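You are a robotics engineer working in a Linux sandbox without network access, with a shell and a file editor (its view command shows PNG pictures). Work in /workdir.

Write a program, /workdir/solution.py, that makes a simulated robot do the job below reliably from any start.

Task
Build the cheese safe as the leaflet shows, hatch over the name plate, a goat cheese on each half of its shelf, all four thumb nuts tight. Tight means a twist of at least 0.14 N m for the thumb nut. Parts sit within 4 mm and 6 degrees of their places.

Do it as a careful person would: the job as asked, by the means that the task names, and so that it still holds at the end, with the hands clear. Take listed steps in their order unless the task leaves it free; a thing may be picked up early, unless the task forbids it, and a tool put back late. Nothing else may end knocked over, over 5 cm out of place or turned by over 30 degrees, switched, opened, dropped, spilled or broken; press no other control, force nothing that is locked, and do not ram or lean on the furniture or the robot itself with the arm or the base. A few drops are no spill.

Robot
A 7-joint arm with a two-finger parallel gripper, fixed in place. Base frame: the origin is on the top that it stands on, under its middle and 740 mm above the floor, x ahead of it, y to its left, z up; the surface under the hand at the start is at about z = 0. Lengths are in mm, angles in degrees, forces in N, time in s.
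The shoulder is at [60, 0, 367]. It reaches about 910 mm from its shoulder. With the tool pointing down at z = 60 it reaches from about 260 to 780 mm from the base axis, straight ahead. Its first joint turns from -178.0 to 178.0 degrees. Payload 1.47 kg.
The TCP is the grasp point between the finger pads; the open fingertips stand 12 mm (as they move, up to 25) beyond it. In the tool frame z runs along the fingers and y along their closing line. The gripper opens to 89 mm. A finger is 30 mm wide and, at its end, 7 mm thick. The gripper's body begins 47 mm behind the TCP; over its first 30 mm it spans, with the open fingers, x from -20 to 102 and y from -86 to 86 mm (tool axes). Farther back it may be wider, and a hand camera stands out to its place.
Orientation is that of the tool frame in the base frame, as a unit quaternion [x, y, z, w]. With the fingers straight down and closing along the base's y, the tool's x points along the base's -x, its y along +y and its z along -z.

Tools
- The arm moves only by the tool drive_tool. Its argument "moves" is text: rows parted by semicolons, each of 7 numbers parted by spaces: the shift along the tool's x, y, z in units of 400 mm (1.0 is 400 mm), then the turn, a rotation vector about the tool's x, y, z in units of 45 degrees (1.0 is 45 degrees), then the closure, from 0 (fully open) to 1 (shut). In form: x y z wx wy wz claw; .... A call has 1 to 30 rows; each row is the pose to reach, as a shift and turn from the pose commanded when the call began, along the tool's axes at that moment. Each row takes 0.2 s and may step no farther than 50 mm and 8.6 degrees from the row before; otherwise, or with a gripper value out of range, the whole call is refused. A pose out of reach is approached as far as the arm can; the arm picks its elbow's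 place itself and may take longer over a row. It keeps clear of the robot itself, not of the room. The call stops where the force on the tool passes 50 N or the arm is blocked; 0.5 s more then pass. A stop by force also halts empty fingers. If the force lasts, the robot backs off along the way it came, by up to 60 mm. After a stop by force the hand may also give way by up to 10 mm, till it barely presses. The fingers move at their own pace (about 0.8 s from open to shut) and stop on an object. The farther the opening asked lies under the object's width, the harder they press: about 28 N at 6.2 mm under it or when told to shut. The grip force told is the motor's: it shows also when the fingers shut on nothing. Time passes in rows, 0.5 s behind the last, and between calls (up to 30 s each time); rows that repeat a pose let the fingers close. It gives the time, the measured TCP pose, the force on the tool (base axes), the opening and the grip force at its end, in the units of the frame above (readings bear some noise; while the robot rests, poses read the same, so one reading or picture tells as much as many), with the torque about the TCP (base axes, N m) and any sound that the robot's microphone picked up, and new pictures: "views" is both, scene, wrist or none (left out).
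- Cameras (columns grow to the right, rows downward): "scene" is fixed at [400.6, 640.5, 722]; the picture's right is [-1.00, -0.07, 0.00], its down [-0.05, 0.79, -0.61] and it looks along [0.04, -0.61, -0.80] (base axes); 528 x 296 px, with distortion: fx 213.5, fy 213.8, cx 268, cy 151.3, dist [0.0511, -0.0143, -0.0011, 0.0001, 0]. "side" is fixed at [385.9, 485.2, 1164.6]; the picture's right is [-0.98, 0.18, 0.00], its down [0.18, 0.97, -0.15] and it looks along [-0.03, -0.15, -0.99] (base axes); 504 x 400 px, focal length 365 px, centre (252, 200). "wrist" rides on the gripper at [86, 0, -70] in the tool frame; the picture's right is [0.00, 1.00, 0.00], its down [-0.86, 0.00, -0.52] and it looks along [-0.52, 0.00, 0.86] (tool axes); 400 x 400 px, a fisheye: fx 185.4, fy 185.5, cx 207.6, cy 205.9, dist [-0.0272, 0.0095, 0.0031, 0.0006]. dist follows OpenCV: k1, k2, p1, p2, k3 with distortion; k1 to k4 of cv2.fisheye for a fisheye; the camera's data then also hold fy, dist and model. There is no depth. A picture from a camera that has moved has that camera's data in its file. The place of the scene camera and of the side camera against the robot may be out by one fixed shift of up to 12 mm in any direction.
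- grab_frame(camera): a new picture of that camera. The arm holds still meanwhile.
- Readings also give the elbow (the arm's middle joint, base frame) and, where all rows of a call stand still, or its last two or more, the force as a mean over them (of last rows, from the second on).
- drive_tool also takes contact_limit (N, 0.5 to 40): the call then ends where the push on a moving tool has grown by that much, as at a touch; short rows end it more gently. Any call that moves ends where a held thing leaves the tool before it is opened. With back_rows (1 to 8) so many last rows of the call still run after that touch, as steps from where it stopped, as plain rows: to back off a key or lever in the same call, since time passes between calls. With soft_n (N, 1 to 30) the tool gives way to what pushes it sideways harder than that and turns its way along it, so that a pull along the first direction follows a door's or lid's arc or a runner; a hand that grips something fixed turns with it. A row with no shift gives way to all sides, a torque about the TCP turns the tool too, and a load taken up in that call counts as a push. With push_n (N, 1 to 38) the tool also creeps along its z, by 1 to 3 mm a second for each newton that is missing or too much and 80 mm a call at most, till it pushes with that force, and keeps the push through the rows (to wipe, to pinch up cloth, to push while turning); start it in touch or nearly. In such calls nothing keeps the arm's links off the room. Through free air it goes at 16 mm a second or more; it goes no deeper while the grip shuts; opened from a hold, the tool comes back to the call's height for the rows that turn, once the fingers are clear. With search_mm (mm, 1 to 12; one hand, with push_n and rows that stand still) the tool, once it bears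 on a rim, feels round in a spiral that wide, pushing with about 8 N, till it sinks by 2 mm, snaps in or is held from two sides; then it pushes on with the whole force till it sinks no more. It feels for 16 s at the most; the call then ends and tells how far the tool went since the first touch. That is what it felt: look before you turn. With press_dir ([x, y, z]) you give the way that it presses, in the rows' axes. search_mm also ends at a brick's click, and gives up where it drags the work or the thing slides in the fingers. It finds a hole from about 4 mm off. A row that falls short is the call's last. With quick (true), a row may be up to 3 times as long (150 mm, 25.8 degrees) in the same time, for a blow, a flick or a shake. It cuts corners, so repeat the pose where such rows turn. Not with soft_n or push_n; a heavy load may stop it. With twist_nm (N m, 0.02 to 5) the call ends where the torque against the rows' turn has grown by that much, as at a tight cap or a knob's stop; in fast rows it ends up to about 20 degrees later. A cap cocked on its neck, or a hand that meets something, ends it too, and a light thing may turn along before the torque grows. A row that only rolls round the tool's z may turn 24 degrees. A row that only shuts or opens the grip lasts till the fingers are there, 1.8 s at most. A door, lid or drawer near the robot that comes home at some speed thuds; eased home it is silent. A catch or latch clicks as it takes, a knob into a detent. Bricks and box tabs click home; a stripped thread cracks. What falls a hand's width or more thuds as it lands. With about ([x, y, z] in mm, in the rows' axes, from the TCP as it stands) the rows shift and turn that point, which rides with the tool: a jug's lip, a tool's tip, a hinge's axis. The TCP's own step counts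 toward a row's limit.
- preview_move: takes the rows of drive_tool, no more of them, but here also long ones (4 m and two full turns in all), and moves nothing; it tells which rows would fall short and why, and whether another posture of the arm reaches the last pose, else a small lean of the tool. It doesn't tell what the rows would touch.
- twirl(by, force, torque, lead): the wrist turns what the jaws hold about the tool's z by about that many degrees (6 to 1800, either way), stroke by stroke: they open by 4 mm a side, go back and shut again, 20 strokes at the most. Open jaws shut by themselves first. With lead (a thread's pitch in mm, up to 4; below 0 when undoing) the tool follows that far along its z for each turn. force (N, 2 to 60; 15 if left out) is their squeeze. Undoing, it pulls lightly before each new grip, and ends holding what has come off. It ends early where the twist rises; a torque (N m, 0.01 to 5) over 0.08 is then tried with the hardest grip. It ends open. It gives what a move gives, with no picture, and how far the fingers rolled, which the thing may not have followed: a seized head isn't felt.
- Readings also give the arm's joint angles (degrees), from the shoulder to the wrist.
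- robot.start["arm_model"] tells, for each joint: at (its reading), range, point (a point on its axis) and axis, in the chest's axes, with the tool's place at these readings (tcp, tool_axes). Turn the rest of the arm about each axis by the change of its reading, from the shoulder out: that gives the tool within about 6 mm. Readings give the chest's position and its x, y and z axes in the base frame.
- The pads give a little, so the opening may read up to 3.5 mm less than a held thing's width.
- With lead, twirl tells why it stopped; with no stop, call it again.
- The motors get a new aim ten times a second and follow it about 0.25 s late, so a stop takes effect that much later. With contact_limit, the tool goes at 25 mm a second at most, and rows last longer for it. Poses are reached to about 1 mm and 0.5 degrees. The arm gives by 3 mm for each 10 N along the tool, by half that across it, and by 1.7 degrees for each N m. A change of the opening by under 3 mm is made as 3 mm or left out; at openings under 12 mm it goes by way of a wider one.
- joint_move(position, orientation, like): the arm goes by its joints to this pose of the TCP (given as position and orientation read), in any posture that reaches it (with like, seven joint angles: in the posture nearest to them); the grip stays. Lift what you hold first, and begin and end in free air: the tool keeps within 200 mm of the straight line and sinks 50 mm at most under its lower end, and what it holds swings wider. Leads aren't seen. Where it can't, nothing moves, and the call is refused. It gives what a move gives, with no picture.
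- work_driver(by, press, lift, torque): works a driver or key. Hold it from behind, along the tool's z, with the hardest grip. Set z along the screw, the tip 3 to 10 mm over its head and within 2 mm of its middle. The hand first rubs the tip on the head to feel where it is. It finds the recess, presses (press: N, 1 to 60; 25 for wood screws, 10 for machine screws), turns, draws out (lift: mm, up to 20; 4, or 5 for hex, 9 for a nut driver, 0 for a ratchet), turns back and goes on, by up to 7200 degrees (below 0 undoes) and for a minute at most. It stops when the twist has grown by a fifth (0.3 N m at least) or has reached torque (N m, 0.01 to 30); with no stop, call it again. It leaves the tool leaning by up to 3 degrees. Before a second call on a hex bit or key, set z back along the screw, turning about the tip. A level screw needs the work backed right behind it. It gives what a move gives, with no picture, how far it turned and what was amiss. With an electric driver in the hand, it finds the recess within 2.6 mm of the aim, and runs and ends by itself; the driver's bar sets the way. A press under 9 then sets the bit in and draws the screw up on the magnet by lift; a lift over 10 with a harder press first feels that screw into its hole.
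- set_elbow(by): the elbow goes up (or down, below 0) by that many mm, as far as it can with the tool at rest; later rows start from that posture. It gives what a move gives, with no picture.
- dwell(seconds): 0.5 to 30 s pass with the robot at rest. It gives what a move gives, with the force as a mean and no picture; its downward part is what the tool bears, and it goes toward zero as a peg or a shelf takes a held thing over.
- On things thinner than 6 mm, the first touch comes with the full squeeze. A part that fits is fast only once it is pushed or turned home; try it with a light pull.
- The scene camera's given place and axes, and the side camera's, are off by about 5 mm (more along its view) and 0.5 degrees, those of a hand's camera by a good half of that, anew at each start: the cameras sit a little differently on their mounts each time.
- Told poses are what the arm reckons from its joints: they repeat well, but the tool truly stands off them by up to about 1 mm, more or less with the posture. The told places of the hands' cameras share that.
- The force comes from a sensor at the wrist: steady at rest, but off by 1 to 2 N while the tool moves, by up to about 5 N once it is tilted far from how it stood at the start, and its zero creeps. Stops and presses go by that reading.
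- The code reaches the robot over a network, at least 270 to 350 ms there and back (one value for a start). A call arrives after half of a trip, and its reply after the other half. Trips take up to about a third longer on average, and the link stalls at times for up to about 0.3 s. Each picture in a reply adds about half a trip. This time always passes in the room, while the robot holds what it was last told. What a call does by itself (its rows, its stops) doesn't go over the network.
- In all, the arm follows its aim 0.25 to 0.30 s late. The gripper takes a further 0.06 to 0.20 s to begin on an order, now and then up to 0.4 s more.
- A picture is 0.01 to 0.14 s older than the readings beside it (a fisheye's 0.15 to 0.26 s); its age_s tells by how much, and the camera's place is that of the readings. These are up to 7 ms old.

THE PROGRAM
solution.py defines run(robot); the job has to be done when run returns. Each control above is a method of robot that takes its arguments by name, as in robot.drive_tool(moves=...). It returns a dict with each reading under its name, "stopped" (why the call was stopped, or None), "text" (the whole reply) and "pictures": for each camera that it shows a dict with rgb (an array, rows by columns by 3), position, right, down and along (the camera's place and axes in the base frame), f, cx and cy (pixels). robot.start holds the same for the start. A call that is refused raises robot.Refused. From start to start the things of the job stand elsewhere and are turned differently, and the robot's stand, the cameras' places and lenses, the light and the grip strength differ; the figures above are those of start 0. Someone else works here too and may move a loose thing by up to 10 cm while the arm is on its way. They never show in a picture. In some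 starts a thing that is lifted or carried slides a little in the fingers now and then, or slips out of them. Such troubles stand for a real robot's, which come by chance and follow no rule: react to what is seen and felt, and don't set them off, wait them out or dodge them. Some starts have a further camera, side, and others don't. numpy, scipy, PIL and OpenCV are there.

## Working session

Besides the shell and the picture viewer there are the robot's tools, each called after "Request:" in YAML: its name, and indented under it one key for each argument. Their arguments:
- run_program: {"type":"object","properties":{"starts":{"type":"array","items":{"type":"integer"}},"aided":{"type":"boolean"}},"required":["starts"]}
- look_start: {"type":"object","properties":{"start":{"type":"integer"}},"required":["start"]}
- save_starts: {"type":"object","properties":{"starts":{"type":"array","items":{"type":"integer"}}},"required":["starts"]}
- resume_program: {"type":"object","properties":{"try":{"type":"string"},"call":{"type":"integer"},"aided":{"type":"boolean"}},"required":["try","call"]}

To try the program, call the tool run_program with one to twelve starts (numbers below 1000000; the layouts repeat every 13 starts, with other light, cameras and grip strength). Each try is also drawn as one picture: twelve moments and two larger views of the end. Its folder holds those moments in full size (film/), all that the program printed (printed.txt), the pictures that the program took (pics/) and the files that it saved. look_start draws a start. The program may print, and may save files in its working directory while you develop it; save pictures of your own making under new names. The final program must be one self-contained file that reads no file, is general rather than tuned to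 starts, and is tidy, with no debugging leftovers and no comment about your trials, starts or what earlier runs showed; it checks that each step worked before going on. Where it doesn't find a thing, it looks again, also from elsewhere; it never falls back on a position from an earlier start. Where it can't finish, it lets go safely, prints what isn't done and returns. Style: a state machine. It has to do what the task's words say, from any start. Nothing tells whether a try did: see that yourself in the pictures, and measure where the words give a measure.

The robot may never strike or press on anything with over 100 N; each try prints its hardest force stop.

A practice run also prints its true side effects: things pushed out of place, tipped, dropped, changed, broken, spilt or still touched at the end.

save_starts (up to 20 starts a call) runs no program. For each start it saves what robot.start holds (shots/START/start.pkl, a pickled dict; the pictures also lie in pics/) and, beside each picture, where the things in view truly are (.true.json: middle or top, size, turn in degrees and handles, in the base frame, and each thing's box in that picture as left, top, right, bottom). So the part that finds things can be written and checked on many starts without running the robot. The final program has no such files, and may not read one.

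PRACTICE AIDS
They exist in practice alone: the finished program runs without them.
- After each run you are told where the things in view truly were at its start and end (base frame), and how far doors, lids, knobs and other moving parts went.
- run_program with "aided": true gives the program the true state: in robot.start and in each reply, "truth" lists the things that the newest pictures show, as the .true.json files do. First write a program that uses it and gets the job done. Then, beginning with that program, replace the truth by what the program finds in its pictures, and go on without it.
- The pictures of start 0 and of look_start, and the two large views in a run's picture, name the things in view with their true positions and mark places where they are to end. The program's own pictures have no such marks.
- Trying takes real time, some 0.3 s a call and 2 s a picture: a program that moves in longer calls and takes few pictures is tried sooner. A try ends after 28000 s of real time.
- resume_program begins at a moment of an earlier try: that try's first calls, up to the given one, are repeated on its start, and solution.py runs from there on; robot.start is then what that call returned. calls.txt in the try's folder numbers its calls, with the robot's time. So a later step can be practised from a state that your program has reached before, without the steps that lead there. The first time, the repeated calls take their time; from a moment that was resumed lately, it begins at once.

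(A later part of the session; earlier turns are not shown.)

```bash
cd /workdir; cat src/f_arm.py src/g_plan.py
```

```text
# ---------------------------------------------------------------- the arm's kinematics and bulk

class Kinematics:
    """The arm's chain of joints. Postures are rows of seven angles."""

    def __init__(self, start):
        model, axes, origin = start['arm_model'], np.array(start['chest axes'], float), np.array(start['chest position'], float)
        self.zero = np.array(model['at'], float)
        self.low, self.high = np.array(model['range'], float).T
        self.low[3] = 24
        self.points, self.axes = np.array(model['point']) @ axes + origin, unit(np.array(model['axis']) @ axes)
        self.tool = pose(Rotation.from_matrix((np.array(model['tool_axes']) @ axes).T).as_matrix(), np.array(model['tcp']) @ axes + origin)
        self.cross = np.cross(np.eye(3), self.axes[:, None])
        self.shoulder = self.points[1]

    def chain(self, postures):
        """For each posture the tool's pose, and a point and the axis of each joint."""
        angles = np.radians(np.atleast_2d(postures) - self.zero)[:, :, None, None]
        turns = np.eye(3) + np.sin(angles) * self.cross + (1 - np.cos(angles)) * (self.cross @ self.cross)
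        n = len(angles)
        R, t, points, axes = np.tile(np.eye(3), (n, 1, 1)), np.zeros((n, 3)), [], []
        for i in range(7):
            points.append(R @ self.points[i] + t)
            axes.append(R @ self.axes[i])
            R = R @ turns[:, i]
            t = points[-1] - R @ self.points[i]
        tools = np.tile(np.eye(4), (n, 1, 1))
        tools[:, :3, :3], tools[:, :3, 3] = R, t
        return tools @ self.tool, np.stack(points, 1), np.stack(axes, 1)

    def solve(self, targets, seeds, rounds=32, tidy=True):
        """Postures that reach the targets, from the seeds on, and whether they do so well inside the joints' ranges."""
        q = np.array(np.atleast_2d(seeds), float)
        targets, swivel = np.broadcast_to(targets, (len(q), 4, 4)), q[:, 2].copy()
        for left in range(rounds, -1, -1):
            tools, points, axes = self.chain(q)
            error = np.c_[(targets - tools)[:, :3, 3] / 300,
                          Rotation.from_matrix(targets[:, :3, :3] @ tools[:, :3, :3].transpose(0, 2, 1)).as_rotvec()]
            if not left or (not tidy and np.abs(error).max() < 2e-4):
                break
            J = np.concatenate([np.cross(axes, tools[:, None, :3, 3] - points) / 300, axes], 2)
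            back = J @ np.linalg.inv(J.transpose(0, 2, 1) @ J + 1e-4 * np.eye(6))
            step = (back @ error[..., None])[..., 0]
            if tidy and left > 6:
                wish = np.radians(np.clip(self.low + 20 - q, 0, None) - np.clip(q - self.high + 20, 0, None))
                wish[:, 2] += 0.15 * np.radians(swivel - q[:, 2])
                step += wish - (back @ (wish[:, None] @ J).transpose(0, 2, 1))[..., 0]
            q = np.clip(q + np.degrees(step * np.minimum(1, 0.4 / (np.abs(step).max(1, keepdims=True) + 1e-9))), self.low, self.high)
        return q, (np.abs(error).max(1) < 2e-3) & (np.minimum(q - self.low, self.high - q).min(1) > 6)

    def postures(self, target):
        """Postures with the elbow up that reach the target, the plainest first."""
        wrist = target[:3, 3] - 240 * target[:3, 2] - self.shoulder
        seeds = [[bearing(wrist) - swivel / 2, 10, swivel, 100, roll, 70, spin]
                 for swivel, roll in ((0, 0), (0, -80), (0, 80), (-50, 0), (50, 0)) for spin in (-120, 0, 120)]
        options, good = self.solve(target, seeds)
        kept = []
        for option in sorted(options[good & (np.abs(options[:, 2]) < 80)], key=self.strain):
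            if all(np.abs(option - other).max() > 25 for other in kept):
                kept.append(option)
        return kept

    def strain(self, q):
        """How awkward a posture is: twisted, near a joint's end or with the wrist straight."""
        room = np.minimum(q - self.low, self.high - q)
        return abs(q[2]) / 40 + abs(q[4]) / 120 + np.clip(1 - room / 25, 0, None).sum() + max(0, 1 - abs(q[5]) / 25)

    def balls(self, postures):
        """Centres of balls that cover the upper arm, forearm and wrist (radii: ARM_RADII), and the tool's poses."""
        tools, points, axes = self.chain(postures)
        shoulder, upper, elbow, wrist, flange = (points[:, i] for i in (1, 2, 3, 5, 6))
        centres = [shoulder + (upper - shoulder) * share for share in (0.5, 0.8)] + [elbow]
        centres += [wrist - axes[:, 4] * back for back in (290, 240, 190)]
        centres += [wrist - axes[:, 4] * back + axes[:, 5] * aside for back, aside in FOREARM]
        centres += [flange - axes[:, 6] * back for back in (20, 60, 100)]
        return np.stack(centres, 1), tools


SHOULDER = (60, 0, 367)
FOREARM = ((140, 0), (95, 25), (95, -25), (50, 35), (50, -35), (0, 40), (0, -40))
ARM_RADII = np.array([70, 70, 80, 55, 52, 52, 55, 48, 48, 48, 48, 50, 50, 48, 48, 52], float)


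@functools.cache
def hand_shape(opening):
    s, half, tip = Shape('hand', 9), opening / 2, fingertip(opening)
    s.box(-26, 27, -52, 52, -75, -47)
    s.box(-35, 35, -52, 52, -160, -75)
    s.box(-55, -30, -18, 18, -120, -85)
    s.box(35, 82, -8, 8, -125, -90)
    s.box(70, 113, -16, 16, -105, -60)
    for side in (1, -1):
        for inner, outer, back, front in ((half, half + 7.5, tip - 10, tip), (half, half + 14.5, tip - 44, tip - 8),
                                          (half / 2, half + 21, -60, tip - 40), (20, 53 + 0.4 * opening, -80, -31 - 0.25 * opening)):
            s.box(-15.5, 15.5, side * inner, side * outer, back, front)
    s.finish()
    s.corners = np.array([corner for box in s.boxes for corner in itertools.product(*box.T)])
    return s


def stand_shape():
    """The robot's plate, foot and the pole behind it."""
    s = Shape('stand', 9)
    s.box(-135, 140, -130, 210, 70, 100)
    s.cylinder(60, 0, 72, 100, 300)
    s.cylinder(-100, 170, 46, 100, 115)
    s.cylinder(-100, 170, 27, 100, 700)
    return s.finish()


STAND = Thing(stand_shape(), np.eye(4))


# ---------------------------------------------------------------- planning

FAR = 60.0         # room beyond this is not measured
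LEAST_ROOM = 2.5   # round the hand on straight moves
ARM_ROOM = 12.0    # round the arm on straight moves
SWING_ROOM = 28.0  # round everything on swings
CRUISE = 205.0     # the height at which straight moves end and swings begin, where the arm can reach it
BACK_OFF = 40.0    # how far the open hand stands behind a grasp
SWEEP = np.array([750, 750, 500, 600, 350, 350, 150])  # the farthest that anything moves for a radian of each joint

# the tool's pose in a thing's frame, the width that the jaws close on, their opening on the way there, and its drawbacks
Grasp = namedtuple('Grasp', 'shape tool width opening cost')
# tool poses from a grasp out into free air, with the posture at the last of them
Way = namedtuple('Way', 'tools posture cost')
# the ways to a thing's place with the open hand and with the thing
Access = namedtuple('Access', 'grasp place empty loaded cost')
# taking a thing and putting it down at a goal
Plan = namedtuple('Plan', 'pick put goal cost')


def load_at(tool, grasp):
    return Thing(grasp.shape, tool @ inverse(grasp.tool))


class Obstacles:
    """A cloud of points on the things that a move has to keep clear of."""

    def __init__(self, things):
        self.points = np.vstack([thing.skin for thing in (STAND, *things)])
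        self.tree = cKDTree(self.points)

    def room(self, thing):
        shape, local = thing.shape, apply(inverse(thing.pose), self.points)
        return shape.distance(local[((local > shape.low - FAR) & (local < shape.high + FAR)).all(1)]).min(initial=FAR)

    def hand_room(self, tool, opening):
        return min(self.room(hand_at(tool, opening)), lowest(tool, opening))

    def arm_room(self, balls, tool, opening, grasp=None):
        """Room round the arm, and between its upper part and the hand or its load."""
        room = (np.minimum(self.tree.query(balls)[0], balls[:, 2]) - ARM_RADII).min()
        upper, radii = np.vstack([balls[:3], SHOULDER]), np.r_[ARM_RADII[:3], 100]
        for part in [hand_at(tool, opening)] + ([load_at(tool, grasp)] if grasp else []):
            room = min(room, (part.distance(upper) - radii).min())
        return room


def hand_at(tool, opening):
    return Thing(hand_shape(round(opening)), tool)


def lowest(tool, opening, grasp=None):
    """The height of the lowest point of the hand and its load."""
    height = apply(tool, hand_shape(round(opening)).corners)[:, 2].min()
    return min(height, load_at(tool, grasp).skin[:, 2].min()) if grasp else height


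class Planner:
    def __init__(self, kinematics):
        self.arm = kinematics

    def access(self, grasp, place, things):
        """Plans taking a thing from a pose or putting it there; None if the hand or the arm has no room for that."""
        tool = place @ grasp.tool
        back = [tool @ shift(z=-BACK_OFF * share) for share in (0, 0.33, 0.67, 1)]
        if tool[2, 2] > 0.1 or any(things.hand_room(T, grasp.opening) < LEAST_ROOM for T in back):
            return None
        lift = self._lift(tool, grasp, things)
        for posture in self.arm.postures(tool) if lift else ():
            empty = self.leave(posture, back, things, grasp.opening, left=Thing(grasp.shape, place))
            loaded = empty and self.leave(posture, lift, things, grasp.width, grasp)
            if loaded:
                return Access(grasp, place, empty, loaded, self.arm.strain(posture) + max(empty.cost, loaded.cost))
        return None

    @staticmethod
    def _lift(tool, grasp, things):
        """Tool poses straight up until the load is free of what it sits in; None if something is over it."""
        tools, allowed = [tool], min(things.room(load_at(tool, grasp)), 3) - 2
        while len(tools) < 12:
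            tools.append(shift(z=20) @ tools[-1])
            room = things.room(load_at(tools[-1], grasp))
            if room < allowed or things.hand_room(tools[-1], grasp.width) < LEAST_ROOM:
                return None
            if room > 8:
                return tools
        return None

    def leave(self, posture, first, things, opening, grasp=None, left=None):
        """A way that begins with the given tool poses and goes on into free air, past the thing that was `left`."""
        outward = unit((first[-1][:3, 3] - SHOULDER) * (1, 1, 0))
        for detour, direction in enumerate((Z, Z + 0.6 * outward, Z - 0.6 * outward, -first[-1][:3, 2], Z + 1.5 * outward)):
            tools = first + [shift(*unit(direction) * 20 * i) @ first[-1] for i in range(1, 15)]
            postures, good = self.arm.solve(np.array(tools), np.tile(posture, (len(tools), 1)), 25, tidy=False)
            good[1:] &= np.abs(np.diff(postures, axis=0)).max(1) < 15
            way, tightest, arm_tightest = None, FAR, FAR
            for i, (tool, balls) in enumerate(zip(tools, self.arm.balls(postures)[0])):
                room = things.hand_room(tool, opening)
                if i >= len(first) - 1:
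                    room = min(room, things.room(load_at(tool, grasp)) if grasp else FAR,
                               hand_at(tool, opening).distance(left.skin).min() if left else FAR)
                tightest, arm_tightest = min(tightest, room), min(arm_tightest, things.arm_room(balls, tool, opening, grasp))
                if not good[i] or tightest < LEAST_ROOM or arm_tightest < ARM_ROOM:
                    break
                if i >= len(first) - 1 and room > 0.6 * SWING_ROOM:
                    short = max(0, CRUISE - lowest(tool, opening, grasp)) + 3 * max(0, SWING_ROOM + 4 - room)
                    cost = 0.3 * detour + short / 100 + 3 * max(0, 1 - tightest / 8) + 2 * max(0, 1 - arm_tightest / 35)
                    way = Way(tools[:i + 1], postures[i], cost)
                    if not short:
                        break
            if way or i < len(first):
                return way
        return None

    def room(self, posture, things, opening, grasp=None, floor=0.0):
        """The least room round the arm, the hand and its load, with nothing allowed below `floor`."""
        (balls,), (tool,) = self.arm.balls(posture)
        return min(things.hand_room(tool, opening), things.arm_room(balls, tool, opening, grasp) + 8,
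                   things.room(load_at(tool, grasp)) if grasp else FAR, lowest(tool, opening, grasp) - floor)

    def swing(self, start, goal, things, opening, grasp=None):
        """Postures from one to the other, between which the joints may turn evenly (two random trees that meet)."""
        floor = min(lowest(tool, opening, grasp) for tool in self.arm.chain([start, goal])[0]) - 2 * SWING_ROOM
        room = functools.partial(self.room, things=things, opening=opening, grasp=grasp, floor=max(floor, 0))
        ends = [(q, room(q) - 3) for q in (start, goal)]

        def length(a, b):
            return np.abs(np.radians(b - a)) @ SWEEP + 1

        def advance(a, b):
            """The farthest posture on the way from a to b that is reached freely."""
            gone, last = 0, a
            while gone < length(a, b):
                q = a + (b - a) * gone / length(a, b)
                spare = room(q) - min(SWING_ROOM, *(free + 0.06 * length(q, end) for end, free in ends))
                if spare < 0:
                    return last
                gone, last = gone + spare + 15, q
            return b

        trees, random = ([[start]], [[goal]]), np.random.default_rng(0)
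        for attempt in range(700):
            own, other = trees if attempt % 2 == 0 else trees[::-1]
            spread = np.array([12, 10, 10, 12, 12, 15, 25]) * min(0.5 + attempt / 25, 3)
            aim = own[0][0] + (other[0][0] - own[0][0]) * random.uniform() ** 2 + random.normal((0, -10, 0, 0, 0, 0, 0), spread)
            aim = np.clip(aim, self.arm.low + 8, self.arm.high - 8) if attempt else start
            path = min(own, key=lambda path: length(path[-1], aim))
            own.append(path + [advance(path[-1], aim)])
            joint = own[-1][-1]
            path = min(other, key=lambda path: length(path[-1], joint))
            other.append(path + [advance(path[-1], joint)])
            if other[-1][-1] is joint:
                path, short = trees[0][-1] + trees[1][-1][-2::-1], [start]
                while len(path) > 1:
                    path = path[next((i for i in range(len(path) - 1, 1, -1) if advance(path[0], path[i]) is path[i]), 1):]
                    short.append(path[0])
                return short
        raise Trouble('no free way for the arm')

    def viewpoint(self, target, things, opening, posture, least_height, eyes=(), grasp=None):
        """A posture near the given one in which the camera sees the target from close by, and from aside of `eyes`."""
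        tiers = itertools.product((0, 20, -20, 40, -40, 60), (0, 50, 100, 170))
        for lean, farther in sorted(tiers, key=lambda tier: abs(tier[0]) * 2 + tier[1]):
            back = min(max(110, (least_height - target[2]) / math.cos(math.radians(lean))), 260) + farther
            tools = [downward(target, yaw, lean) @ shift(z=-back) for yaw in range(0, 360, 30)]
            tools = [tool for tool in tools if things.hand_room(tool, opening) > SWING_ROOM and lowest(tool, opening, grasp) > least_height - 40
                     and all(angle(apply(tool, CAMERA[:3, 3]) - target, eye - target) > 24 for eye in eyes)]
            options = [q for tool in tools for q in self.arm.postures(tool)[:2]]
            options.sort(key=lambda q: self.arm.strain(q) + np.abs(np.radians(q - posture)) @ SWEEP / 500)
            for option in options:
                if self.room(option, things, opening, grasp) > SWING_ROOM - 4:
                    return option
        return None

    def carry(self, thing, grasps, goals, things, patience=0.5, accept=lambda goal: True):
        """The best plan that takes the thing with one of the grasps and puts it at one of the goals."""
        best = None
        for grasp in sorted(grasps, key=lambda grasp: grasp.cost):
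            if best and grasp.cost > best.cost - patience:
                break
            pick = self.access(grasp, thing.pose, things)
            for goal in goals if pick else ():
                if best and grasp.cost + pick.cost > best.cost - patience:
                    break
                put = self.access(grasp, goal.place, things)
                if put and (not best or grasp.cost + pick.cost + put.cost < best.cost) and accept(goal):
                    best = Plan(pick, put, goal, grasp.cost + pick.cost + put.cost)
        return best


# ---------------------------------------------------------------- grasps

def grasps_from_above(shape, spots, yaws, leans, width, opening, cost=lambda tool: 0.0):
    tools = [(downward(spot, yaw, lean), lean) for spot in spots for yaw in yaws for lean in leans]
    return [Grasp(shape, tool, width, opening, abs(lean) / 15 + cost(tool)) for tool, lean in tools]


@functools.cache
def fitting_grasps(shape):
    """The grasps with which a part can be put in its place."""
    if shape is POST:
        return grasps_from_above(POST, [(0, 0, 135)], range(0, 360, 90), range(-30, 31, 10), 30, 48)
    if shape is NUT:
        return grasps_from_above(NUT, [(0, 0, 41)], range(0, 360, 30), [0], 20, 36)
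    if shape is CHEESE:
        return grasps_from_above(CHEESE, [(0, 0, 25)], range(0, 360, 30), range(-20, 21, 10), 50, 64)
    if shape is SHELF:
        return grasps_from_above(SHELF, [(0, y, 38) for y in (-20, 0, 20)], (90, -90), range(-50, 51, 10), 12, 28,
                                 lambda tool: abs(tool[1, 3]) / 30)
    if shape is ROOF:
        return grasps_from_above(ROOF, [(0, 0, 45)], (0, 180), range(-40, 41, 10), 14, 32)
    half, top = shape.high[0], shape.high[2]
    return grasps_from_above(shape, [(x * half, 0, top + 5) for x in (-0.4, -0.2, 0, 0.2, 0.4)], (0, 180), range(-24, 25, 12), 8, 22,
                             lambda tool: abs(tool[0, 3]) / 30 + (abs(apply(tool, CAMERA[:3, 3])[0]) < half + 12))


def moving_grasps(thing):
    """The grasps with which a thing can be taken as it rests, to be put down elsewhere or in another attitude."""
    shape, leans = thing.shape, (0, 20, -20, 35, -35, 45, -45, 55, -55, 70, -70)
    if shape is SHELF:
        return fitting_grasps(SHELF) + grasps_from_above(SHELF, [(0, 0, 33)], (0, 180), range(-50, 51, 10), 80, 89, lambda tool: 1)
    if shape in (LONG_SCREEN, SHORT_SCREEN):
        half, top = shape.high[0], shape.high[2]
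        return fitting_grasps(shape) + [
            Grasp(shape, downward((side * (half - 4), 0, top - 4), yaw, side * lean * (1 if yaw else -1)), 8, 20, lean / 30)
            for side in (1, -1) for yaw in (0, 180) for lean in (45, 55, 65, 75)]
    if shape not in (POST, NUT):
        return fitting_grasps(shape)
    if shape is POST and upright(thing):
        return grasps_from_above(POST, [(0, 0, 130)], range(0, 360, 90), leans, 30, 48)
    width = 2 * shape.high[0]
    if upright(thing):
        frame, spots = flat(*thing.middle[:2], 0, thing.middle[2]), [(0, 0, yaw, width, 16) for yaw in range(0, 360, 30)]
    else:
        axis = thing.pose[:3, 2]
        faces = [side * thing.pose[:3, i] for side in (1, -1) for i in (0, 1)] if shape is POST else [unit(Z - axis[2] * axis)]
        up = max(faces, key=lambda normal: normal[2])
        frame = pose(np.c_[axis, np.cross(up, axis), up], thing.middle)
        if shape is POST:
            spots = [(x, z, yaw, width, spare) for x in (-50, -25, 0, 25, 50) for yaw in (0, 180) for z, spare in ((-10, 16), (-10, 7), (10.8, 12))]
        else:
            spots = [(x, -6.8, yaw, width, 14) for x in (-1, 2) for yaw in (0, 180)] + [(0, -6.8, yaw, NUT_HEIGHT, 14) for yaw in (90, -90)]
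    grasps = []
    for (x, z, yaw, across, spare), lean in itertools.product(spots, leans):
        tips = (x, 0, z + 15.5 * abs(math.sin(math.radians(lean))))
        tool = inverse(thing.pose) @ frame @ downward(tips, yaw, lean) @ shift(z=-fingertip(across))
        if z <= 0 or not lean:
            grasps.append(Grasp(shape, tool, across, across + spare, abs(lean) / 60 + (across > width) + (spare < 10) + 3 * (z > 0)))
    return grasps
```

```bash
cd /workdir; cat src/h_robot.py src/i_room.py src/j_seat.py
```

```text
# ---------------------------------------------------------------- driving the robot

FULLY_OPEN = 88.9
GIVE = np.r_[0.15, 0.15, 0.3, np.radians([1.7] * 3)]  # how the tool gives, along its axes, for a N or a N m


class Arm:
    """The robot's controls in terms of poses. `tool` is the commanded pose, reckoned as the camera's told place is."""

    def __init__(self, robot):
        self.robot, self.kinematics = robot, Kinematics(robot.start)
        self.mount, self.bias = np.eye(4), np.eye(4)
        self._read(robot.start)
        self.tool, self.asked = self.reading, self.opening

    def _read(self, reply):
        self.reading = pose(Rotation.from_quat(reply['orientation']).as_matrix(), reply['position'])
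        self.posture = np.array(reply['joint angles'], float)
        self.wrench = np.r_[reply['force'], reply['wrist_torque']]
        self.opening, self.squeeze, self.stopped = reply['opening'], reply['finger_force'], reply.get('stopped')

    def _call(self, control, target=None, **arguments):
        """Runs a control that is to bring the tool to the target. Returns whether it did."""
        try:
            reply = control(**arguments)
        except self.robot.Refused as refusal:
            raise Trouble(f'a move was refused: {refusal}') from refusal
        self._read(reply)
        reached = self.reading @ self.bias
        arrived = target is not None and not self.stopped and all(np.less(apart(reached, target), (8, 4)))
        self.tool = target if arrived else reached
        return arrived

    def attempt(self, *targets, step=25.0, **options):
        """Moves the tool straight through the targets, in rows of `step` at most. Returns whether it got there."""
        rows, last = [], self.tool
        for target in targets:
            distance, turning = apart(last, target)
            n = max(1, math.ceil(distance / step - 0.01), math.ceil(turning / min(6, step)))
            rows += [blend(last, target, (i + 1) / n) for i in range(n)]
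            last = target
        closure = np.clip(1 - self.asked / FULLY_OPEN, 0, 1)
        for batch in (rows[i:i + 30] for i in range(0, len(rows), 30)):
            twists = [untwist(inverse(self.tool) @ row) / np.repeat([400, math.pi / 4], 3) for row in batch]
            moves = '; '.join(' '.join(f'{value:.6f}' for value in (*row, closure)) for row in twists)
            if not self._call(self.robot.drive_tool, batch[-1], moves=moves, **options):
                return False
        return True

    def move(self, *targets, **options):
        if not self.attempt(*targets, **options):
            raise Trouble(self.stopped or 'the arm fell short')

    def grip(self, opening):
        self.asked = opening
        self.move(self.tool)

    def swing(self, postures):
        """Turns the joints through the postures, in legs so short that the tool's path is the planned one."""
        for a, b in zip(postures, postures[1:]):
            for q in np.linspace(a, b, 1 + math.ceil((np.abs(b - a) / (45, 30, 45, 35, 60, 45, 120)).max()))[1:]:
                target = self.kinematics.chain(q)[0][0]
                if not self._call(self.robot.joint_move, target, position=target[:3, 3].tolist(), like=q.tolist(),
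                                  orientation=Rotation.from_matrix(target[:3, :3]).as_quat().tolist()):
                    raise Trouble(self.stopped or 'the arm fell short')

    def twirl(self, **arguments):
        self._call(self.robot.twirl, **arguments)
        self.asked = self.opening

    def look(self):
        view = View(self.robot.grab_frame(camera='wrist')['pictures']['wrist'], self.opening, self.mount)
        self.tool, self.bias = view.tool, inverse(self.reading) @ view.tool
        return view

    def deflection(self, wrench):
        """The twist by which the tool gives to a force and a torque, these in the room's axes."""
        return GIVE * (wrench.reshape(2, 3) @ self.tool[:3, :3]).ravel()


def lattice(pitches, reaches):
    """Offsets (x, y, yaw) on a grid with these pitches, nearest first, within an ellipsoid with these half axes."""
    axes = [np.arange(-int(reach / pitch), int(reach / pitch) + 1) * pitch for pitch, reach in zip(pitches, reaches)]
    spots = np.array(list(itertools.product(*axes)))
    away = np.linalg.norm(spots / np.maximum(reaches, 1e-6), axis=1)
    return [flat(*spots[i]) for i in np.argsort(away, kind='stable')[1:] if away[i] <= 1.01]


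class Feeler:
    """Lowers a held part by touch. The part is told to be at `place @ offset @ part`, where `offset` is found on the way."""

    def __init__(self, arm, held, place):
        self.arm, self.held, self.place, self.zero = arm, held, place, arm.wrench
        self.offset, self.part = LEVEL, inverse(place) @ arm.tool @ held

    @property
    def force(self):
        """The force on the part, in the axes of its place."""
        return (self.arm.wrench - self.zero)[:3] @ self.place[:3, :3]

    @property
    def height(self):
        """How high the part truly is over its place."""
        return (self.offset @ self.part)[2, 3] + GIVE[2] * self.force[2]

    def go(self, *parts, offset=None, **options):
        self.offset, self.part = self.offset if offset is None else offset, parts[-1]
        self.arm.move(*(self.place @ self.offset @ part @ inverse(self.held) for part in parts), **options)

    def relax(self):
        """Lets the offset follow the forces from the side."""
        wrench = (self.arm.wrench - self.zero) * (1, 1, 0, 1, 1, 1)
        wrench -= np.clip(wrench, *np.outer((-1, 1), np.repeat([0.3, 0.025], 3)))
        eased = self.arm.tool @ twist(self.arm.deflection(wrench))
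        self.offset = inverse(self.place) @ eased @ self.held @ inverse(self.part)

    def lower(self, goal, step, touch, offsets=(), pivot=(0, 0, 0)):
        """Moves the part to `goal` step by step. Where it lands on something, tries the offsets. Returns whether it got there."""
        start, corners = self.part, np.array([[-LONG, 0, 0], [LONG, 0, 0]])
        n = max(1, math.ceil(np.abs(apply(goal, corners) - apply(start, corners))[:, 2].max() / step))
        for i in range(1, n + 1):
            self.relax()
            self.go(blend(start, goal, i / n), step=max(step / 2, 2))
            if self.force[2] > touch and not self._search(offsets, pivot, touch):
                return False
        return True

    def _search(self, offsets, pivot, touch):
        landed, origin, lift = self.part, self.offset, shift(z=0.5 * self.force[2] + 0.8)
        deeper = shift(z=min(0, 0.3 * (self.force[2] - touch) - 0.45)) @ landed
        for offset in offsets:
            here, there = inverse(about(pivot, offset) @ origin) @ self.offset, about(pivot, offset) @ origin
            self.go(here @ lift @ landed, here @ lift @ landed, lift @ landed, lift @ landed, deeper, offset=there)
            if self.force[2] < 0.8 * touch:
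                return True
        return False

    def nudge(self, direction, farthest, touch, back):
        """Shifts the part sideways till it bears on something, then back by `back`."""
        for _ in range(math.ceil(farthest / 0.7)):
            self.go(self.part, offset=shift(*0.7 * direction) @ self.offset)
            if -self.force @ direction > touch:
                break
        self.relax()
        self.go(self.part, offset=shift(*-back * direction) @ self.offset)

    def unload(self):
        self.relax()
        self.go(shift(z=GIVE[2] * max(self.force[2] - 0.5, 0)) @ self.part)


# ---------------------------------------------------------------- what stands where

FIXTURES = (BASE, ROOF, SHELF, RACK, TRAY, LEAFLET, BOARD)
SMALL_PARTS = {POST: 4, CHEESE: 2, NUT: 4}
# the least support with which a thing counts as seen from close by
SEEN = {BASE: 0.4, RACK: 0.35, ROOF: 0.4, SHELF: 0.4, POST: 0.5, CHEESE: 0.4, NUT: 0.4, LONG_SCREEN: 0.35, SHORT_SCREEN: 0.35, HATCH: 0.35}


class Room:
    """The things that are known, and leads to small parts that still want a close look."""

    def __init__(self):
        self.things, self.leads, self.maps = [], [], None

    def all(self, shape):
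        return [thing for thing in self.things if thing.shape is shape]

    def one(self, shape):
        return next(iter(self.all(shape)), None)

    def besides(self, thing):
        return [other for other in self.things if other is not thing and other.carrier is not thing]

    def put(self, thing, T):
        """Moves a thing and what it carries."""
        motion = T @ inverse(thing.pose)
        for part in with_riders(thing, self.things):
            part.pose = motion @ part.pose

    def find_fixtures(self, views):
        maps = Maps(views, (200, 0), 860, 4)
        for shape in FIXTURES:
            if not self.one(shape):
                found = [(score + fit(thing, nearest_views(views, thing.middle, 6), self.things, (6, 4, 3, 2)), thing)
                         for score, thing in search(shape, maps, self.things, 4)]
                score, thing = max(found, key=lambda pair: pair[0], default=(0, None))
                note('fixture', shape.name, [round(pair[0], 2) for pair in found], thing and thing.pose[:2, 3])
                if score > 0.7:
                    self.things.append(thing)
                    self.things += [Thing(panel, thing.pose @ rack_seat(x), thing) for x, panel in zip(RACK_SLOTS, RACKED) if shape is RACK]

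    def find_leads(self, views):
        """Notes where the small parts that are still missing may be, the likeliest first."""
        middles = np.array([thing.middle[:2] for thing in self.things if thing.shape is not LEAFLET])
        low, high = middles.min(0), middles.max(0)
        self.maps, self.leads = Maps(views, (low + high) / 2, (high - low).max() / 2 + 280, 2.5), []
        for shape, count in SMALL_PARTS.items():
            if len(self.all(shape)) < count:
                found = search(shape, self.maps, [STAND] + self.things, 5 * count)
                if shape is not POST:
                    found = [(score * (0.2 + self.maps.colour_at('wood', 0, thing.middle + oval(40, 40, 0)).mean()), thing) for score, thing in found]
                else:
                    found = [(score + self._best(thing, [thing.pose], nearest_views(views, thing.middle, 5)), thing) for score, thing in found]
                found = sorted(found, key=lambda pair: -pair[0])[:count + 4]
                note('leads', shape.name, [(round(score, 2), thing.middle.round()) for score, thing in found])
                self.leads += [thing for _, thing in found]

    def next_lead(self):
        """The likeliest place of a missing part where no known thing is."""
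        self.leads = [lead for lead in self.leads if len(self.all(lead.shape)) < SMALL_PARTS[lead.shape]
                      and not any(collide(lead, thing) for thing in self.things)]
        return self.leads.pop(0) if self.leads else None

    def _best(self, thing, guesses, views):
        """Moves the thing to the best fit among the guessed poses and their variants. Returns its support."""
        fits = []
        for guess in guesses:
            for T in variants(Thing(thing.shape, guess)):
                self.put(thing, T)
                fits.append((settle(thing, views, self.things), thing.pose))
        score, T = max(fits, key=lambda pair: pair[0])
        self.put(thing, T)
        return score

    def refind(self, thing, views):
        """Measures a thing in close views, where it was or else near by. Returns whether they show it."""
        if thing.carrier:
            seen = self.refind(thing.carrier, views)
            return seen and fit(thing, views, self.things, (3, 2, 1.5), SEATED, thing.pose) > SEEN[thing.shape]
        known, others = thing.pose, self.besides(thing)
        score = self._best(thing, [known], views)
        if score < SEEN[thing.shape] + 0.2:
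            taken = [STAND] + others + [lead for lead in self.leads if not collide(lead, Thing(thing.shape, known))]
            guesses = [found.pose for _, found in search(thing.shape, Maps(views, thing.middle, 150 + thing.shape.radius, 2.5), taken, 3)]
            if thing.shape is BASE:
                guesses = [T if T[:3, 0] @ known[:3, 0] > 0 else T @ turn(Z, 180) for T in guesses]
            score = self._best(thing, [thing.pose] + guesses, views)
        note('refind', thing.shape.name, round(score, 2), thing.middle.round(1), np.round(apart(known, thing.pose), 1))
        if score < SEEN[thing.shape]:
            self.put(thing, known)
        return score >= SEEN[thing.shape]

    def in_place(self, thing, views):
        """Whether the views show a part where it has been put, measured against what carries it."""
        fit(thing.carrier, views, self.things, (3, 2, 1.5), ((2, 2, 0.7), (0.15, 0.15, 0.7)))
        seen, loose = Thing(thing.shape, thing.pose), thing.shape is CHEESE
        score = fit(seen, views, self.besides(thing), (4, 3, 2, 1.5), ((6, 6, 2), (1, 1, 0.01)) if loose else ((2, 2, 3), (1, 1, 2)))
        distance, turning = apart(thing.pose, seen.pose)
        note('placed', thing.shape.name, round(score, 2), vp(inverse(thing.pose) @ seen.pose))
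        if loose and score > SEEN[CHEESE]:
            thing.pose = seen.pose
        return score > SEEN[thing.shape] and distance < (10 if loose else 3) and turning < 4

    def bare_spots(self, radius, thing):
        """Places on the table, within easy reach, where the survey showed nothing and no other thing stands."""
        grid = np.array(list(itertools.product(np.arange(-300.0, 800, 20), np.arange(-700.0, 700, 20), [0])))
        reach = np.linalg.norm(grid[:, :2] - SHOULDER[:2], axis=1)
        grid, reach = grid[(reach > 230) & (reach < 700)], reach[(reach > 230) & (reach < 700)]
        around = grid[:, None] + np.vstack([oval(radius + 25, radius + 25, 0), oval(radius / 2, radius / 2, 0, 6)])
        wood = self.maps.colour_at('wood', 0, around).min(1)
        room = np.min([other.distance(grid + (0, 0, z)) for other in [STAND] + self.besides(thing) for z in (4, 60)], 0) - radius
        cost = np.abs(reach - 450) / 150 + np.clip(110 - room, 0, None) / 25 + np.linalg.norm(grid - thing.middle, axis=1) / 400
        spots = []
        for i in np.argsort(cost):
            if wood[i] > 0.4 and room[i] > 12 and all(np.linalg.norm(grid[i] - spot) > 45 for spot in spots):
                spots.append(grid[i])
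        return spots


def rack_seat(x):
    return flat(x, 0, -90, SLOT_FLOOR)


def facing_score(thing, views, others, inside, outside, image):
    """How much higher `image(view)` is on some points of the thing's -y side than on others, less the same for its +y side."""
    scores = []
    for T in (thing.pose, thing.pose @ turn(Z, 180)):
        points, total, weights = apply(T, np.vstack([inside, outside])), 0.0, 0.05
        for view in views:
            ray, pixels = view.eye - points.mean(0), view.project(points)
            seen = view.shows(pixels) & view.open_to(points, others)
            here, beside = np.split(seen, [len(inside)])
            if unit(ray) @ T[:3, 1] < -0.3 and here.mean() > 0.5 and beside.mean() > 0.3:
                values, weight = np.split(view.sample(pixels, image(view)), [len(inside)]), (unit(ray) @ T[:3, 1] * 300 / np.linalg.norm(ray)) ** 2
                total, weights = total + weight * (values[0][here].mean() - values[1][beside].mean()), weights + weight
        scores.append(total / weights)
    note('facing', thing.shape.name, np.round(scores, 2))
    return scores[0] - scores[1]


def name_plate_score(base, views, others):
    return facing_score(base, views, others, [(x, -86.5, z) for x in range(-28, 29, 7) for z in (12, 17)],
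                        [(side * x, -86.5, 14) for side in (1, -1) for x in range(46, 80, 7)], lambda view: view.rgb[..., 2] / view.light)


def pull_score(hatch, views, others):
    return facing_score(hatch, views, others, [(x, -6.5, 165) for x in range(-15, 16, 5)],
                        [(side * x, -6.5, 165) for side in (1, -1) for x in range(32, 60, 6)], lambda view: view.yellow)


# ---------------------------------------------------------------- joints made by touch

HOVER = 9.0  # how high a part waits over the first thing that it could meet


def come_to_rest(feeler, touch=3.0, tolerance=2.6):
    """Lowers the part until it is borne. Returns whether that is at the height of its place."""
    borne = not feeler.lower(shift(z=-2 * tolerance), 1.2, touch)
    note('rest', borne, round(feeler.height, 1), feeler.force.round(1))
    return borne and abs(feeler.height) < tolerance


def seat_post(feeler, entry):
    """Over the rod and into the socket. The post is left to the outside of its play, which gives the panels more room."""
    if not (feeler.lower(shift(z=entry - 9), 1.5, 7, lattice((2.5, 2.5, 1), (6, 6, 0))) and feeler.lower(shift(z=9), 8, 7)
            and feeler.lower(shift(z=2), 1, 2.5, lattice((0.8, 0.8, 2), (1.7, 1.7, 6.5)))):
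        return False
    feeler.nudge(-unit(X + Y), 3.5, 1.2, 0)
    return come_to_rest(feeler)


def seat_panel(feeler, entry, half, start, slant, inward):
    """The lower corner on the camera's side goes into its groove, `inward` of its place, and on to the groove's bottom.
    Then the other corner, which was `slant` higher, comes down."""
    lead = np.sign(apply(inverse(feeler.held), CAMERA[:3, 3])[0])
    corner, sway = (lead * half, 0, 0), math.degrees(0.7 / (2 * half))
    slanted = about(corner, turn(Y, lead * math.degrees(slant / (2 * half))))
    feeler.go(shift(z=start + 5) @ slanted, offset=shift(-lead * inward))
    if not feeler.lower(shift(z=entry - 4) @ slanted, 1, 0.9, lattice((1.8, 0.7, 1), (3.7, 2.9, 0))):
        return False
    feeler.nudge(lead * X, 8, 0.9, 0.2)
    return (feeler.lower(shift(z=entry - 4), 1, 0.9, lattice((0.6, 1, sway), (1.3, 0, 5.2 * sway)), corner)
            and feeler.lower(shift(z=entry - 10), 1.5, 2, lattice((0.6, 1, sway), (1.3, 0, 3.2 * sway)), corner)
            and feeler.lower(shift(z=5), 5, 12) and come_to_rest(feeler, feeler.force[2] + 6, 5))


def seat_plate(feeler, entry):
    """The shelf between the posts, or the roof onto the rods."""
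    return (feeler.lower(shift(z=entry - 6), 1, 1.0, lattice((0.8, 0.8, 0.45), (2.5, 2.5, 1.4)))
            and feeler.lower(shift(z=4), 5, 9) and come_to_rest(feeler, max(4.0, feeler.force[2] + 2)))


def seat_nut(feeler, entry):
    """Onto the tip of the rod, as far as it goes without turning."""
    if not feeler.lower(shift(z=entry - 1.5), 0.8, 3, lattice((1.2, 1.2, 1), (3.7, 3.7, 0))):
        return False
    feeler.lower(shift(z=-2), 0.8, 3)
    note('nut at', round(feeler.height, 1), feeler.force.round(1))
    return True


def seat(feeler, shape, goal):
    """Brings the held part from its hover to rest at the goal. Returns whether it is there."""
    if shape is CHEESE:
        feeler.lower(shift(z=-1.5), 1.5, 0.6)
        return abs(feeler.height) < 7
    if not goal.carrier:
        return come_to_rest(feeler, 1.0, 6)
    if shape is POST:
        return seat_post(feeler, goal.entry)
    if shape is NUT:
        return seat_nut(feeler, goal.entry)
    if shape in (SHELF, ROOF):
        return seat_plate(feeler, goal.entry)
    if shape is HATCH and goal.job:
        return seat_panel(feeler, SOCKET_FLOOR + POST_HEIGHT - DECK, LONG, goal.entry, 6.5, 0.8)
    return seat_panel(feeler, goal.entry, shape.high[0], goal.entry, 12, 2)
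```

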